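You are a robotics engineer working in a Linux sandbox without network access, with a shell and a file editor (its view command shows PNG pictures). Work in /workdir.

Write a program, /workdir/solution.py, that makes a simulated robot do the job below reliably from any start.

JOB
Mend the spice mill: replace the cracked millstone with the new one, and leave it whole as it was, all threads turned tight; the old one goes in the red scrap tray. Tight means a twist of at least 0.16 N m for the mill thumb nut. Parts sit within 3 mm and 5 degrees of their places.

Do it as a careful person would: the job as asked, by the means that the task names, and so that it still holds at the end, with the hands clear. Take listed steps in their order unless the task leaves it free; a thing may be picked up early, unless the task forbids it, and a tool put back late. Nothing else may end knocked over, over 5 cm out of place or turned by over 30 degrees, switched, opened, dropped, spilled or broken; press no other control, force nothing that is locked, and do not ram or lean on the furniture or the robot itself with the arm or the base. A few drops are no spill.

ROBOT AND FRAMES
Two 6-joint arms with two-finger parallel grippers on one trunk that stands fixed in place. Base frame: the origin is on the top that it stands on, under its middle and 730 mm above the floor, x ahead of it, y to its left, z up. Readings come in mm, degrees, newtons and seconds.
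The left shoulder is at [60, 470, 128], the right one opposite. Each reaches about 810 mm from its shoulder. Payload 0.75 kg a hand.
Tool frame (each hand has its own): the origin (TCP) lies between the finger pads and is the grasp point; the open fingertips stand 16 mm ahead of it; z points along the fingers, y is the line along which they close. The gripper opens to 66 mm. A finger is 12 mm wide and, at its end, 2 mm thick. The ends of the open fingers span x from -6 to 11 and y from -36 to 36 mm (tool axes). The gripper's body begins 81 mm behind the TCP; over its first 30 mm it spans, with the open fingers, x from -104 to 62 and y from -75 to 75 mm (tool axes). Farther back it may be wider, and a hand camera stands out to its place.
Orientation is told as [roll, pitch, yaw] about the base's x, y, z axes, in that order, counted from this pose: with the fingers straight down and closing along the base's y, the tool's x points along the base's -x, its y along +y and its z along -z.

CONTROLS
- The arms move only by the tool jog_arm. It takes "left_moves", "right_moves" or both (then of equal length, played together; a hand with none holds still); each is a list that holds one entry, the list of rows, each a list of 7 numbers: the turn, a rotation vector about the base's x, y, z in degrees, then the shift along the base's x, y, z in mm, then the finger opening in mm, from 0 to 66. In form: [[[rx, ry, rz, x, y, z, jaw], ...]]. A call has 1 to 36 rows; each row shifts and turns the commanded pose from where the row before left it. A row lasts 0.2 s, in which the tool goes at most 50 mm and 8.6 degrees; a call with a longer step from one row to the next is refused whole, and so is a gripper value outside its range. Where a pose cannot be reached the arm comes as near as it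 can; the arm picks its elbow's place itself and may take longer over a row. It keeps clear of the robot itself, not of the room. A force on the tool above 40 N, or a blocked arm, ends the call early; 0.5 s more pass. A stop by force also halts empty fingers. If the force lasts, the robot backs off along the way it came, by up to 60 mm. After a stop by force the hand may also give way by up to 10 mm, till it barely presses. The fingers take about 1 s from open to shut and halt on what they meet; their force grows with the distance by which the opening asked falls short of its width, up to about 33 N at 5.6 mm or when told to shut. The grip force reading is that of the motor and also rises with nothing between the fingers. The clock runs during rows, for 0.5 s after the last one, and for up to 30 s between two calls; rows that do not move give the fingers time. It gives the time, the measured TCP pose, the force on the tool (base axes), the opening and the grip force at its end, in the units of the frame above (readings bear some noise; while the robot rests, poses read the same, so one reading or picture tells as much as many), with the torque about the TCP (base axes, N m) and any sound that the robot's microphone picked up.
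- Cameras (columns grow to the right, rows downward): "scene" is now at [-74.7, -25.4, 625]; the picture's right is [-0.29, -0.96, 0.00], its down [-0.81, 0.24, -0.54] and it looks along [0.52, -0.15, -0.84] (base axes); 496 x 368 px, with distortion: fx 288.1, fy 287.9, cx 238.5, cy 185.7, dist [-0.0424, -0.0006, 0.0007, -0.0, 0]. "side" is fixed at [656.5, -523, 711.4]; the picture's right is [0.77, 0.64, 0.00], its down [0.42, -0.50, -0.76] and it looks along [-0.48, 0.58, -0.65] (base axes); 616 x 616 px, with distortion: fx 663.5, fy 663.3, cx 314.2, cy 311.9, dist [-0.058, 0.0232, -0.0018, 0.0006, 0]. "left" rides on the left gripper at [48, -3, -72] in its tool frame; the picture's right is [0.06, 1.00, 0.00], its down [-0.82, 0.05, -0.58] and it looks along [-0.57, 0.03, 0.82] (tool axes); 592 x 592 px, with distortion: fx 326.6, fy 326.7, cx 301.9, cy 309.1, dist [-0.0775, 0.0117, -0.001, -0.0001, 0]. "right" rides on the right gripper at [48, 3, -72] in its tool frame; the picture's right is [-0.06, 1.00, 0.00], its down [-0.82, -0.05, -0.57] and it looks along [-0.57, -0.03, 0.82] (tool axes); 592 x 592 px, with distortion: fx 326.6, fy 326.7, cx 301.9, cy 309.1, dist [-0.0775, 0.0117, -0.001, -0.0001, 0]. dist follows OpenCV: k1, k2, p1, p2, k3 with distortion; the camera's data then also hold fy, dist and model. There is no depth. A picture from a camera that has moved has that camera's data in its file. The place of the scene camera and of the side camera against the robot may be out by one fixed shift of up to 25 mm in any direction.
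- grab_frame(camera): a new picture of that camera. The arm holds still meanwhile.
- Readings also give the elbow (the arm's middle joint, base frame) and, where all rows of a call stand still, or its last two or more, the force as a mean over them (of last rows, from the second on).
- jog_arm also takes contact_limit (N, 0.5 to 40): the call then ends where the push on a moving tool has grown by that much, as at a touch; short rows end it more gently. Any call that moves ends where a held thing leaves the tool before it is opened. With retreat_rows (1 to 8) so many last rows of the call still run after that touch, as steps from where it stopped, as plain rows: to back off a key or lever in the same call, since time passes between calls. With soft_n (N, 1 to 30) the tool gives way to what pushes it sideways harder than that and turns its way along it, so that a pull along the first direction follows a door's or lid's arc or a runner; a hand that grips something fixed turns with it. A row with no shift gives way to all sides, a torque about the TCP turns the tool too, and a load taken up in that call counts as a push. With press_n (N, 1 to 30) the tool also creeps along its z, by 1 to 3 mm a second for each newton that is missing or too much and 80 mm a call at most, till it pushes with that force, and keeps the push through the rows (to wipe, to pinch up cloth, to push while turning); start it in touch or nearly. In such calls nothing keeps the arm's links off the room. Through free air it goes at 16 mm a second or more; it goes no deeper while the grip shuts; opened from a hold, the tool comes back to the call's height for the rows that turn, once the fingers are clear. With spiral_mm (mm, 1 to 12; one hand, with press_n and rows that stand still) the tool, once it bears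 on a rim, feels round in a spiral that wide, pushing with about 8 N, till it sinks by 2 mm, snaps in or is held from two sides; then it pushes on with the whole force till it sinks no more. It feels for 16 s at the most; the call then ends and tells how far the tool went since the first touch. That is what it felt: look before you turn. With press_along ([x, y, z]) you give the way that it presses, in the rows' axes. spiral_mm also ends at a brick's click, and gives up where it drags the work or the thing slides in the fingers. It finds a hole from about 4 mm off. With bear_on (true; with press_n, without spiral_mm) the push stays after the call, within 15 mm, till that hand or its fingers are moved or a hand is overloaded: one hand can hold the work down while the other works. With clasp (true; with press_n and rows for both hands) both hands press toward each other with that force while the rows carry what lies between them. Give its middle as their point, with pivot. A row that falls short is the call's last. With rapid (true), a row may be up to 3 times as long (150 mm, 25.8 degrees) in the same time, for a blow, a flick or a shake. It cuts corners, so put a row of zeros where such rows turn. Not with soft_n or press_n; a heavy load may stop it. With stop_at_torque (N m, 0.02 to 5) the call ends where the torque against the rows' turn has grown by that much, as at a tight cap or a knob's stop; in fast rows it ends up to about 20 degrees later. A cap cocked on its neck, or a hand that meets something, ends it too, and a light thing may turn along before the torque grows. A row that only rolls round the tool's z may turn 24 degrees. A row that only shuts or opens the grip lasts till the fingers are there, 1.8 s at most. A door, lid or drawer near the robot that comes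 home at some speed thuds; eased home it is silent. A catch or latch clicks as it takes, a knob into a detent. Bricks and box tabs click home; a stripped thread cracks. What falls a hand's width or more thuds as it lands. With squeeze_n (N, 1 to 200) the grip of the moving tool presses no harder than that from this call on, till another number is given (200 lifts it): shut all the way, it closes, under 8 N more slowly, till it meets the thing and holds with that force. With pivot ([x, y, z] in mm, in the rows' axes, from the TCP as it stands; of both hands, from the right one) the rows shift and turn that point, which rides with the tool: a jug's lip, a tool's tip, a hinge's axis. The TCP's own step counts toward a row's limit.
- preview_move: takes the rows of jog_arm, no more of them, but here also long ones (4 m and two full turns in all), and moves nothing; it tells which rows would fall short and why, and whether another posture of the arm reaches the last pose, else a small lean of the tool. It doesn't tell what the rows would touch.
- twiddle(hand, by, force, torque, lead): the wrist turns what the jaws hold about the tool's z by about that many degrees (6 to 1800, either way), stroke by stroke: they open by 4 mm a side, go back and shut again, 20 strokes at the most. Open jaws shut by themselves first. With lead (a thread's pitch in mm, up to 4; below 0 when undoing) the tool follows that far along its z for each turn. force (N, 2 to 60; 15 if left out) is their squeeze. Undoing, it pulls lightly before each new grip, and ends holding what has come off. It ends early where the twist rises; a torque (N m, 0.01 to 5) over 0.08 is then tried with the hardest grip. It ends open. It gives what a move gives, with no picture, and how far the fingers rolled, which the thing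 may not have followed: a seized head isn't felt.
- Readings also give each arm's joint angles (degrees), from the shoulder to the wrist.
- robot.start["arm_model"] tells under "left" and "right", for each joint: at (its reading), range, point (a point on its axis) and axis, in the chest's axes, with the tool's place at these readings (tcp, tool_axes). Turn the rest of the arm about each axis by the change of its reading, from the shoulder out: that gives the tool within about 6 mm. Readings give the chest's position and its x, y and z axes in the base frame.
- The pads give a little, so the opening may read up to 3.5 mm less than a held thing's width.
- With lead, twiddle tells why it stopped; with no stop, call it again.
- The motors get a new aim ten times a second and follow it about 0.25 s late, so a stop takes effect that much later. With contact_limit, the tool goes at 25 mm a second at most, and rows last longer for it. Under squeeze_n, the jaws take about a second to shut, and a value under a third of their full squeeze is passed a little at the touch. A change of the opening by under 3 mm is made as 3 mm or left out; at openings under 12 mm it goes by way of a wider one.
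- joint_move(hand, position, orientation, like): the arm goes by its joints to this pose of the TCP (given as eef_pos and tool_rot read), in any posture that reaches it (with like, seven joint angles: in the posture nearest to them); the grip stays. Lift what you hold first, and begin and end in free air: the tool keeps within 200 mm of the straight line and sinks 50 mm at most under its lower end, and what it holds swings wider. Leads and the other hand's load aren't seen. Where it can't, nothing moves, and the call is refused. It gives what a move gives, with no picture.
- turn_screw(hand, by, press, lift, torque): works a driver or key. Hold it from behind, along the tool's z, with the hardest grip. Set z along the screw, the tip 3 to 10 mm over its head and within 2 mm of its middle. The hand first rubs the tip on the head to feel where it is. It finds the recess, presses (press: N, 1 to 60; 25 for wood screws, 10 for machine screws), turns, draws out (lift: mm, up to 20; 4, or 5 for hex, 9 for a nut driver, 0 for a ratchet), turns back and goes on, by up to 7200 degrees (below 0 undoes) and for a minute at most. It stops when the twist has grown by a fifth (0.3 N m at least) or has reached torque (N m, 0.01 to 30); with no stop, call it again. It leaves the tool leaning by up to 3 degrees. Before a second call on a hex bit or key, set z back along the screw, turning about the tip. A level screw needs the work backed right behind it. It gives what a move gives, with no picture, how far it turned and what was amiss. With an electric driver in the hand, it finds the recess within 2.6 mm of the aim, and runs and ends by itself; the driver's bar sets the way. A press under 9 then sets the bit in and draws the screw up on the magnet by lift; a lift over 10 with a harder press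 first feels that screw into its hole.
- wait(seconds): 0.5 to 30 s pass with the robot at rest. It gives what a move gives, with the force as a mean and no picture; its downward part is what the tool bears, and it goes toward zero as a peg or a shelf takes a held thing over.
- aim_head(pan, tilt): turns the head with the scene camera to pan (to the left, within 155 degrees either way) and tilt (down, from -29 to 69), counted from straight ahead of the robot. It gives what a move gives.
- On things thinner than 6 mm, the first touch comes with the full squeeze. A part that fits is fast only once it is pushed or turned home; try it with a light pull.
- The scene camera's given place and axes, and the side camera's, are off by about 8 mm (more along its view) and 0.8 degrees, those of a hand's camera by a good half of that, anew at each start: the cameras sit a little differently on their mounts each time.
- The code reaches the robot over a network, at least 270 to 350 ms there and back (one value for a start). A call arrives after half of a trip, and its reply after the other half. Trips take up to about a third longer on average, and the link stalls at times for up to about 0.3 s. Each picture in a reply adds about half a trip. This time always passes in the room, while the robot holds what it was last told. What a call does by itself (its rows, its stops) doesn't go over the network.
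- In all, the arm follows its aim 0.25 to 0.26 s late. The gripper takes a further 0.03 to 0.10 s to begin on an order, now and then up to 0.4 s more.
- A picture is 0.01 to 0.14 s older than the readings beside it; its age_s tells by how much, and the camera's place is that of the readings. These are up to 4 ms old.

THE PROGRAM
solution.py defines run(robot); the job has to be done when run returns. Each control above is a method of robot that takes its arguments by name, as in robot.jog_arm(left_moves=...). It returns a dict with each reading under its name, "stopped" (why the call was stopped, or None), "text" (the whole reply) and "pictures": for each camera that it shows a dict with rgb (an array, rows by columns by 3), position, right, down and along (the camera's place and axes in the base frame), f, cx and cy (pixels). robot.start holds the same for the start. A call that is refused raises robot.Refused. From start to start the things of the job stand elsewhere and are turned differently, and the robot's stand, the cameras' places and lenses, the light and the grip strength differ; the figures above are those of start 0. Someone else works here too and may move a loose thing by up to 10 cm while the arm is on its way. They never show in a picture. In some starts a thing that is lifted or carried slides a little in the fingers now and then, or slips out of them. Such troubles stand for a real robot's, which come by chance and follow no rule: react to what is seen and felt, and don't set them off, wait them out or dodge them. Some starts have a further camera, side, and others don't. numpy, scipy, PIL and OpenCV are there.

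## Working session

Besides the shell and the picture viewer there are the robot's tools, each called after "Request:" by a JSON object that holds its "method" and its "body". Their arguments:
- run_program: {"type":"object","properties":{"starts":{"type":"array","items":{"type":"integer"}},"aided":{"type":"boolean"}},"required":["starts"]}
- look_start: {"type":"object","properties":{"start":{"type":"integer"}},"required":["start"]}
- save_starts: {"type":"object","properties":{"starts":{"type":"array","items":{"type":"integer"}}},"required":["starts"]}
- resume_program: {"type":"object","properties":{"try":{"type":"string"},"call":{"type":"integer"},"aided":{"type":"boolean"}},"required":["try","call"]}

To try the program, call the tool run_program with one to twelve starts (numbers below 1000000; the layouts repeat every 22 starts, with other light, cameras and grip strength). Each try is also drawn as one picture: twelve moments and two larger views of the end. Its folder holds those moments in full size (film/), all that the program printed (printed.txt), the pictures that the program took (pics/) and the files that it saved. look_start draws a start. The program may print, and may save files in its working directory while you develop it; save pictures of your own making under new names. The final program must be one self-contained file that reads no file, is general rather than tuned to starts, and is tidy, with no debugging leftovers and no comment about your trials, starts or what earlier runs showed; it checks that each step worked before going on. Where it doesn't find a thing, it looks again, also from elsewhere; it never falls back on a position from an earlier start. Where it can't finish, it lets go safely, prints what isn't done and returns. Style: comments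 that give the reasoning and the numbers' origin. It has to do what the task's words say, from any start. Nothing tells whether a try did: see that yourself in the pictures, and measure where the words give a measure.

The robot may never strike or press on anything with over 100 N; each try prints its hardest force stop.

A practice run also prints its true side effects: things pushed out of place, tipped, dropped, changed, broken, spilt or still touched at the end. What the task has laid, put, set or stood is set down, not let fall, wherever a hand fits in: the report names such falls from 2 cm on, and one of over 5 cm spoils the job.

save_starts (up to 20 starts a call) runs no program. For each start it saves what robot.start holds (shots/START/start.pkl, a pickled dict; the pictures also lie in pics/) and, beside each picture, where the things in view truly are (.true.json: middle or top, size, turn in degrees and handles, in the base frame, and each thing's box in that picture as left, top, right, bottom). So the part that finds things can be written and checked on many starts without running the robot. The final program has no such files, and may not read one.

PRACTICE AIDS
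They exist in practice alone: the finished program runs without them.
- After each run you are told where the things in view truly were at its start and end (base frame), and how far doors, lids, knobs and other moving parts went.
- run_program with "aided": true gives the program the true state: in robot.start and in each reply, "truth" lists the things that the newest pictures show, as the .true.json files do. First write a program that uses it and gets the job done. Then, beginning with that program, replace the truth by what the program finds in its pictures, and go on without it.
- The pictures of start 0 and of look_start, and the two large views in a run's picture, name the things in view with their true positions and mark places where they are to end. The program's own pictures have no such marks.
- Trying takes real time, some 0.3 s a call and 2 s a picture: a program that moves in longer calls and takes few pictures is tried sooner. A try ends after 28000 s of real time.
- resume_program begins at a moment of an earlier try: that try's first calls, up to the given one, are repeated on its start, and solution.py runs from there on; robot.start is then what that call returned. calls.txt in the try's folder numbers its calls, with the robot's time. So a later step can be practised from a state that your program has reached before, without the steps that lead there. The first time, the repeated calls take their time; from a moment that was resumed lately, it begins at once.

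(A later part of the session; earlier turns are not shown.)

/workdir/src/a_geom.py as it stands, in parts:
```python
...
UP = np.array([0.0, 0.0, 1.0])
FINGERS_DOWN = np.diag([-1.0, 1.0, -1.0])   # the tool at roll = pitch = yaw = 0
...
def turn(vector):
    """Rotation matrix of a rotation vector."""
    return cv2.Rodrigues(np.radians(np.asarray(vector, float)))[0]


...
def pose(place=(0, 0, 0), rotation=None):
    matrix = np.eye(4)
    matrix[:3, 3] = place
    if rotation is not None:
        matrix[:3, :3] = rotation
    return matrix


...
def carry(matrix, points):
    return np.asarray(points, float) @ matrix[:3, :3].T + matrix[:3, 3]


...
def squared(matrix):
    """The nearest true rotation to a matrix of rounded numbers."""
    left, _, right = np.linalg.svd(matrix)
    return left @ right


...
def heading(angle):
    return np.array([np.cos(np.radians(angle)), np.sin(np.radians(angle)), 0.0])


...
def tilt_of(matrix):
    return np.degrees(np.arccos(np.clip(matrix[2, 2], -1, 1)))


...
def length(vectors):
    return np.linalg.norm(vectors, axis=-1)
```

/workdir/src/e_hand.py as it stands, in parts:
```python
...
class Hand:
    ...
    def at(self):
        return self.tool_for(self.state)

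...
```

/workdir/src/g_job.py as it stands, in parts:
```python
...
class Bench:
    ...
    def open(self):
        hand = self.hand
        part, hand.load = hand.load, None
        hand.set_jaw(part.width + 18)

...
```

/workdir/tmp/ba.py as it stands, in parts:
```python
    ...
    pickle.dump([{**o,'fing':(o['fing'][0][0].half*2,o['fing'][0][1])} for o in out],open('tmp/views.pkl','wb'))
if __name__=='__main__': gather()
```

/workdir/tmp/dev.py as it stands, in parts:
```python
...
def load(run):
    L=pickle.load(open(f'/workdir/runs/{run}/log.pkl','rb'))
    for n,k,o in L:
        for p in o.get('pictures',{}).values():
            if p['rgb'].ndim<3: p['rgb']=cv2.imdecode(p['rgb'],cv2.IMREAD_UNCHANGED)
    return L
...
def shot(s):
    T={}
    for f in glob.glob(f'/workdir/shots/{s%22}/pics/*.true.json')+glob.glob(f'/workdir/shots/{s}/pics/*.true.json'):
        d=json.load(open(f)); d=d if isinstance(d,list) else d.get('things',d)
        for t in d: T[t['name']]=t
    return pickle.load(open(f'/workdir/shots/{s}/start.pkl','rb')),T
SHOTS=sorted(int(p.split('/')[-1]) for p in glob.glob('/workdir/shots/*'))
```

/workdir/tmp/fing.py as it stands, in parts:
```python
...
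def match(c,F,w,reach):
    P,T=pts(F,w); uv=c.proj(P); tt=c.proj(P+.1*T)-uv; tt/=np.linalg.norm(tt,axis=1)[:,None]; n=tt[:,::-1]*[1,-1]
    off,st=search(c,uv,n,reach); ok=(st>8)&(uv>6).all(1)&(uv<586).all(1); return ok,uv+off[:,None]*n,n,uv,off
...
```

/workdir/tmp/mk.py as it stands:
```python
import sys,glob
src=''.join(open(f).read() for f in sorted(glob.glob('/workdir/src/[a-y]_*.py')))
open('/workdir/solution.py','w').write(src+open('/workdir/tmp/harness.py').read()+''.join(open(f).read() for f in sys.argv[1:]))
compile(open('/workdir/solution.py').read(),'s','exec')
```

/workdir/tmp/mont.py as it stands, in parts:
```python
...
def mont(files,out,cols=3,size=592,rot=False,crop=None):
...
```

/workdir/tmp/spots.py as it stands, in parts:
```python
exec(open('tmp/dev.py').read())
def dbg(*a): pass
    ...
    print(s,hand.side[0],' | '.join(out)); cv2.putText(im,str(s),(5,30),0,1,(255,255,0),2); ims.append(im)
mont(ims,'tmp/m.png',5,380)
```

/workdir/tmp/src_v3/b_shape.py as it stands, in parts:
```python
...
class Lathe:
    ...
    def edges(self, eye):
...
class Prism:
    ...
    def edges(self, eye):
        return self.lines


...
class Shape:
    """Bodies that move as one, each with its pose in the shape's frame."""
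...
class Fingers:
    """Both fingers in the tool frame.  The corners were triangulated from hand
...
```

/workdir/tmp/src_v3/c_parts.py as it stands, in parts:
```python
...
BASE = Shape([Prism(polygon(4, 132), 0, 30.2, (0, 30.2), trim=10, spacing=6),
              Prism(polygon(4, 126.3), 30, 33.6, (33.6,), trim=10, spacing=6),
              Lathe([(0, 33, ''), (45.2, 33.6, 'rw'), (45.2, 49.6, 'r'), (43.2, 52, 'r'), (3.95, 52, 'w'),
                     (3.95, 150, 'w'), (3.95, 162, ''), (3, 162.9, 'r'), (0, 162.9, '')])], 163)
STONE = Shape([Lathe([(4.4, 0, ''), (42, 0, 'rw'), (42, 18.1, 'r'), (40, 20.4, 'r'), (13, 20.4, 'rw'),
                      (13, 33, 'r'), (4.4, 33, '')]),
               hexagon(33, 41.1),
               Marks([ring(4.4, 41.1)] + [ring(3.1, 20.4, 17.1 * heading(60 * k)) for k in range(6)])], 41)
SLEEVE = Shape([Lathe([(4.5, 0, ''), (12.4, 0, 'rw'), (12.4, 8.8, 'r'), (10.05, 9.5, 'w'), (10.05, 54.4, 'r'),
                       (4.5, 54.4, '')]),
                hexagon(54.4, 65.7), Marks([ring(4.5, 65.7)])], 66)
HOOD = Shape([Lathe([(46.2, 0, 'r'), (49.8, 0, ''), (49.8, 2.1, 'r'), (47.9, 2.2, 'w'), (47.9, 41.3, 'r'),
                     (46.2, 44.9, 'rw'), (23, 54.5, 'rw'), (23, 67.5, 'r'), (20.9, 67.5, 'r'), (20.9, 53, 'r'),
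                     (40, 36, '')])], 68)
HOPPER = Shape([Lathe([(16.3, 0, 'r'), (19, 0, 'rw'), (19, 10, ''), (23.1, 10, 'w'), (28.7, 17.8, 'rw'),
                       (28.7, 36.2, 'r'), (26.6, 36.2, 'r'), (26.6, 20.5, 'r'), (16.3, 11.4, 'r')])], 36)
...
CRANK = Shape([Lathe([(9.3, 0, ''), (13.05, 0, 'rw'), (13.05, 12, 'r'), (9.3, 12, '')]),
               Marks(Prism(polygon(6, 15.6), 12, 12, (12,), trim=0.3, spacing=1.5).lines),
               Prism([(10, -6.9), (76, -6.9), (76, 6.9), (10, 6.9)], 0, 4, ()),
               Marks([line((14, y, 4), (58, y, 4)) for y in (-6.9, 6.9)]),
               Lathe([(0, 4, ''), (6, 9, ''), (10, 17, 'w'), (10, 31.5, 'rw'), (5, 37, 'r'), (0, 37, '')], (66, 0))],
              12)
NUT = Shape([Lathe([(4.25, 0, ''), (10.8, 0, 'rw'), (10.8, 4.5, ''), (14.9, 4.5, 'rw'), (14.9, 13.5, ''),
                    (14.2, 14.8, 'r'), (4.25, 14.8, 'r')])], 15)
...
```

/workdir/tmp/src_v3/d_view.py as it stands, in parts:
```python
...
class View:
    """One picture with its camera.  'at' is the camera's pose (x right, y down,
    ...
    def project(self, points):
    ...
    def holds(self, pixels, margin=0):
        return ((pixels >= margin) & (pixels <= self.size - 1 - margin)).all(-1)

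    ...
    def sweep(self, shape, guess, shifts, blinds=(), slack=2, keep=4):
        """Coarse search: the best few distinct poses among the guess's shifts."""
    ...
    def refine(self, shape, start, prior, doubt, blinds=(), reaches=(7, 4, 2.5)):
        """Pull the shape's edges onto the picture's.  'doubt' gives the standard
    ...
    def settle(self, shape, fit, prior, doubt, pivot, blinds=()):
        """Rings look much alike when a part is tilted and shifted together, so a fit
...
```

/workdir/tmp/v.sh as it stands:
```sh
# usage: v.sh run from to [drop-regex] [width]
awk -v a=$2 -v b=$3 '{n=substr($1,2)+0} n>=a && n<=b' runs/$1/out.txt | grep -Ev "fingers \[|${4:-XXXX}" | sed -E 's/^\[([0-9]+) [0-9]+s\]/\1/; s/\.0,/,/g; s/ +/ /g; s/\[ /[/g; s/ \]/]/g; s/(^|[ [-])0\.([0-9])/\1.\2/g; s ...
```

```bash
cd /workdir; for s in 22 23 24 25 26 27 28 29 30 31 32 33; do grep -h DROP runs/022_start$s/out.txt | sed -E "s/^\[([0-9]+) [0-9]+s\] DROP (mill |drive |cracked )?/$s:\1 /; s/ mill T.*//; s/thumb //"; done | sort -k2,2 -s | awk '{printf "%s%s", $0, (NR%2?" | ":"\n")}'; cat runs/021_start13/printed.txt | head -5
```

```text
22:130 crank 3 13 at 24.63 of 195.56 T[97,60,12,-29,90] | 23:129 crank 4 7 at 91.94 of 150.49 T[41,234,28,-155,16]
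24:126 crank 17 36 at 86.56 of 190.29 T[147,65,156,98,6] | 25:121 crank 6 9 at 133.61 of 178.24 T[220,-210,12,82,90]
26:124 crank 3 13 at 25.31 of 201.47 T[191,-180,12,162,90] | 27:130 crank 10 13 at 231.21 of 264.33 T[8,-274,19,113,0]
28:117 crank 10 43 at 44.55 of 349.37 T[173,-117,12,155,90] | 29:130 crank 3 11 at 34.12 of 198.63 T[183,-28,156,102,6]
30:132 crank 13 20 at 275.37 of 378.58 T[212,-339,12,-149,90] | 31:123 crank 21 28 at 161.92 of 190.04 T[206,-175,19,27,0]
32:128 crank 8 27 at 42.6 of 211.7 T[283,-110,12,-103,90] | 33:132 crank 4 7 at 89.95 of 147.2 T[123,-139,12,-49,90]
22:218 hood 3 14 at 31.25 of 284.26 T[165,-89,131,117,50] | 23:218 hood 12 15 at 279.36 of 309.37 T[182,305,41,-58,8]
24:210 hood 5 9 at 114.89 of 196.22 T[151,31,68,96,0] | 25:208 hood 8 15 at 176.51 of 321.35 T[61,-153,44,88,0]
26:206 hood 13 15 at 308.77 of 322.72 T[288,302,34,-69,0] | 27:219 hood 11 16 at 266.71 of 342.65 T[-39,-228,51,150,24]
28:197 hood 9 17 at 196.71 of 360.16 T[420,-233,41,-131,137] | 29:217 hood 9 10 at 206.19 of 211.41 T[190,-61,68,101,0]
30:218 hood 10 22 at 206.64 of 480.01 T[183,-221,45,-82,137] | 31:211 hood 14 19 at 349.26 of 416.96 T[210,-359,50,-134,22]
32:209 hood 2 11 at 18.89 of 239.31 T[170,-22,68,-85,0] | 33:213 hood 10 11 at 224.34 of 229.0 T[79,-277,44,-158,180]
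22:171 hopper 6 9 at 136.71 of 182.19 T[131,-246,28,140,180] | 23:171 hopper 6 7 at 142.48 of 149.91 T[-82,190,18,-116,0]
24:165 hopper 2 9 at 21.16 of 181.66 T[151,31,110,96,0] | 25:162 hopper 8 15 at 172.05 of 313.2 T[72,-146,28,86,0]
26:160 hopper 4 9 at 77.09 of 186.87 T[255,189,18,52,180] | 27:172 hopper 5 12 at 89.24 of 240.47 T[-41,-168,18,110,0]
28:156 hopper 4 10 at 72.99 of 211.98 T[61,-55,21,-46,12] | 29:171 hopper 5 9 at 103.08 of 176.06 T[190,-61,110,101,0]
30:172 hopper 18 19 at 401.78 of 404.51 T[216,-395,18,-19,180] | 31:164 hopper 8 12 at 185.94 of 248.95 T[192,-350,18,86,180]
32:168 hopper 6 10 at 136.94 of 209.51 T[155,-378,18,46,180] | 33:172 hopper 2 10 at 20.85 of 218.84 T[-10399,982,-60719,-50,51]
23:334 millstone 5 7 at 116.58 of 143.75 T[50,136,21,-130,0] | 24:296 millstone 11 14 at 259.74 of 291.99 T[151,31,73,96,0]
25:295 millstone 4 15 at 51.97 of 317.14 T[126,-79,44,61,47] | 26:293 millstone 9 10 at 200.65 of 205.69 T[20,161,21,-136,0]
27:309 millstone 12 15 at 295.0 of 326.03 T[251,-336,21,61,0] | 28:285 millstone 14 17 at 322.79 of 349.21 T[266,-340,21,-166,0]
29:305 millstone 9 17 at 193.17 of 356.74 T[190,-61,73,101,0] | 30:305 millstone 13 21 at 312.51 of 456.63 T[238,-342,35,-137,23]
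31:301 millstone 8 22 at 139.7 of 484.27 T[183,-193,34,-110,9] | 33:301 millstone 9 12 at 215.91 of 253.25 T[185,-228,21,112,0]
22:96 nut 17 38 at 59.31 of 141.87 T[230,-193,8,-174,180] | 23:95 nut 23 31 at 118.99 of 140.97 T[225,146,8,-60,0]
24:93 nut 22 38 at 92.54 of 148.73 T[151,33,193,-88,1] | 25:88 nut 15 38 at 52.67 of 156.2 T[181,-96,8,22,0]
26:91 nut 24 32 at 124.0 of 145.32 T[206,102,8,-45,0] | 27:95 nut 18 31 at 112.49 of 179.67 T[41,-214,8,175,0]
28:82 nut 32 43 at 260.34 of 307.49 T[246,-274,8,-101,0] | 29:96 nut 26 38 at 112.14 of 145.15 T[189,-65,192,-105,0]
30:98 nut 31 32 at 167.55 of 167.96 T[41,-204,8,85,180] | 31:87 nut 10 37 at 28.84 of 171.05 T[160,-75,150,82,6]
32:95 nut 10 40 at 29.16 of 199.41 T[278,75,8,35,180] | 33:98 nut 35 36 at 144.69 of 144.97 T[12,-133,8,32,180]
23:262 sleeve 6 7 at 140.88 of 148.22 T[3,-203,-720,136,91] | 24:252 sleeve 7 9 at 160.97 of 182.42 T[151,32,118,98,1]
25:251 sleeve 5 15 at 78.07 of 314.74 T[116,-80,33,72,0] | 26:249 sleeve 3 7 at 54.97 of 141.49 T[106,96,10,159,91]
27:263 sleeve 7 15 at 142.49 of 317.91 T[279,-210,10,18,91] | 28:240 sleeve 8 10 at 191.88 of 212.21 T[7,-148,10,-4,91]
29:260 sleeve 7 8 at 157.22 of 163.47 T[190,-61,118,102,1] | 30:261 sleeve 6 21 at 86.41 of 457.67 T[208,-117,10,-54,91]
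31:255 sleeve 2 11 at 17.72 of 225.16 T[158,-277,10,-76,91] | 32:251 sleeve 2 10 at 19.61 of 206.46 T[234,-211,10,-24,91]
33:256 sleeve 7 10 at 167.98 of 211.78 T[142,-193,10,58,91] | Trouble: stopped in row 6 (right hand): the held thing left the tool; the commanded pose is now the measured one
Trouble: the drive sleeve is not in view
Trouble: the drive sleeve is not in view
Trouble: the drive sleeve is not in view
Trouble: the drive sleeve is not in view
```

```bash
cd /workdir && cat > tmp/x_none.py <<'EOF'

def main(r):
    r.wait(seconds=2); r.grab_frame(camera='scene'); r.grab_frame(camera='right')
EOF
python3 tmp/mk.py tmp/x_none.py; sh tmp/v.sh 021_start13 478 500 "rise" 200 | head -12
```

```text
480 close drive sleeve [-.7 -.1 -.7 0 .2 -.3] 18.9 32.6
485 load sleeve [0 -.2 .1 0 -.1 -.4] .86 182 [5.3 -.2 54] [-4.8 .2] T[201,-261,48,43,0] 1
485 PUT ON drive sleeve
486 STOPPED stopped in row 6 (right hand): the held thing left the tool; the commanded pose is now the measured one
486 TROUBLE stopped in row 6 (right hand): the held thing left the tool; the commanded pose is now the measured one
494 part sleeve [182.9 -225.2 -18.3] [-15.1 35 -21.3 4.6 -2.3 57.3] .49 197 T[194,-210,10,69,91]
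494 part sleeve [177.8 -234.2 8.9] [-20.2 26.1 5.9 3 .2 28.7] .57 191 T[194,-210,10,69,91]
496 part sleeve [187.2 -228 -16.9] [-10.7 32.2 -19.9 -6 -11.9 89.7] .53 198 T[194,-210,10,69,91]
496 part sleeve [228 -195.6 35.5] [30.1 64.7 32.5 7 -18.5 7.8] .59 194 T[194,-210,10,69,91]
498 part sleeve [181.7 -225.8 -21.9] [-16.3 34.4 -24.9 16.4 .3 39.6] .51 200 T[194,-210,10,69,91]
498 part sleeve [314.3 -144.4 3.6] [116.3 115.8 .6 -.9 -1.6 24.5] .67 12 T[194,-210,10,69,91]
```

Request:
{"method": "resume_program", "body": {"try": "021_start13", "call": 487, "aided": true}}

```text
start 13: the program ran to its end; ended at 814 s after 3 calls; force stops 0; side effects: none; picture: runs/023_start13/film.png
truly, at the start (base frame, mm): spice mill base middle [362.0, -104.0, 82.0], turned 38.0 degrees; new millstone middle [87.0, -178.0, 31.0], turned -50.0 degrees; drive sleeve middle [362.0, -104.0, 118.0], turned 38.0 degrees; mill hood middle [362.0, -104.0, 68.0], turned 38.0 degrees; mill hopper middle [362.0, -104.0, 110.0], turned 38.0 degrees; mill crank middle [388.0, -83.0, 157.0], turned 38.0 degrees; mill thumb nut middle [362.0, -104.0, 161.0], turned 38.0 degrees; cracked millstone middle [362.0, -104.0, 73.0], turned 38.0 degrees; scrap top [526.0, 108.0, 4.0], turned 43.0 degrees; millstone board middle [140.0, -133.0, 5.0], turned 69.0 degrees; leaflet middle [157.0, 266.0, 133.0], turned 34.0 degrees
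truly, at the end (base frame, mm): spice mill base middle [361.0, -104.0, 82.0], turned 38.0 degrees; new millstone middle [361.0, -105.0, 73.0], turned -81.0 degrees; drive sleeve middle [194.0, -210.0, 10.0], turned 69.0 degrees; mill hood middle [-24.0, -135.0, 34.0], turned 92.0 degrees; mill hopper middle [167.0, -9.0, 18.0], turned 65.0 degrees; mill crank middle [238.0, -23.0, 19.0], turned 69.0 degrees; mill thumb nut middle [247.0, -191.0, 8.0], turned 71.0 degrees; cracked millstone middle [518.0, 87.0, 25.0], turned 37.0 degrees; scrap top [526.0, 108.0, 4.0], turned 43.0 degrees; millstone board middle [140.0, -133.0, 5.0], turned 69.0 degrees; leaflet middle [157.0, 266.0, 133.0], turned 34.0 degrees
```

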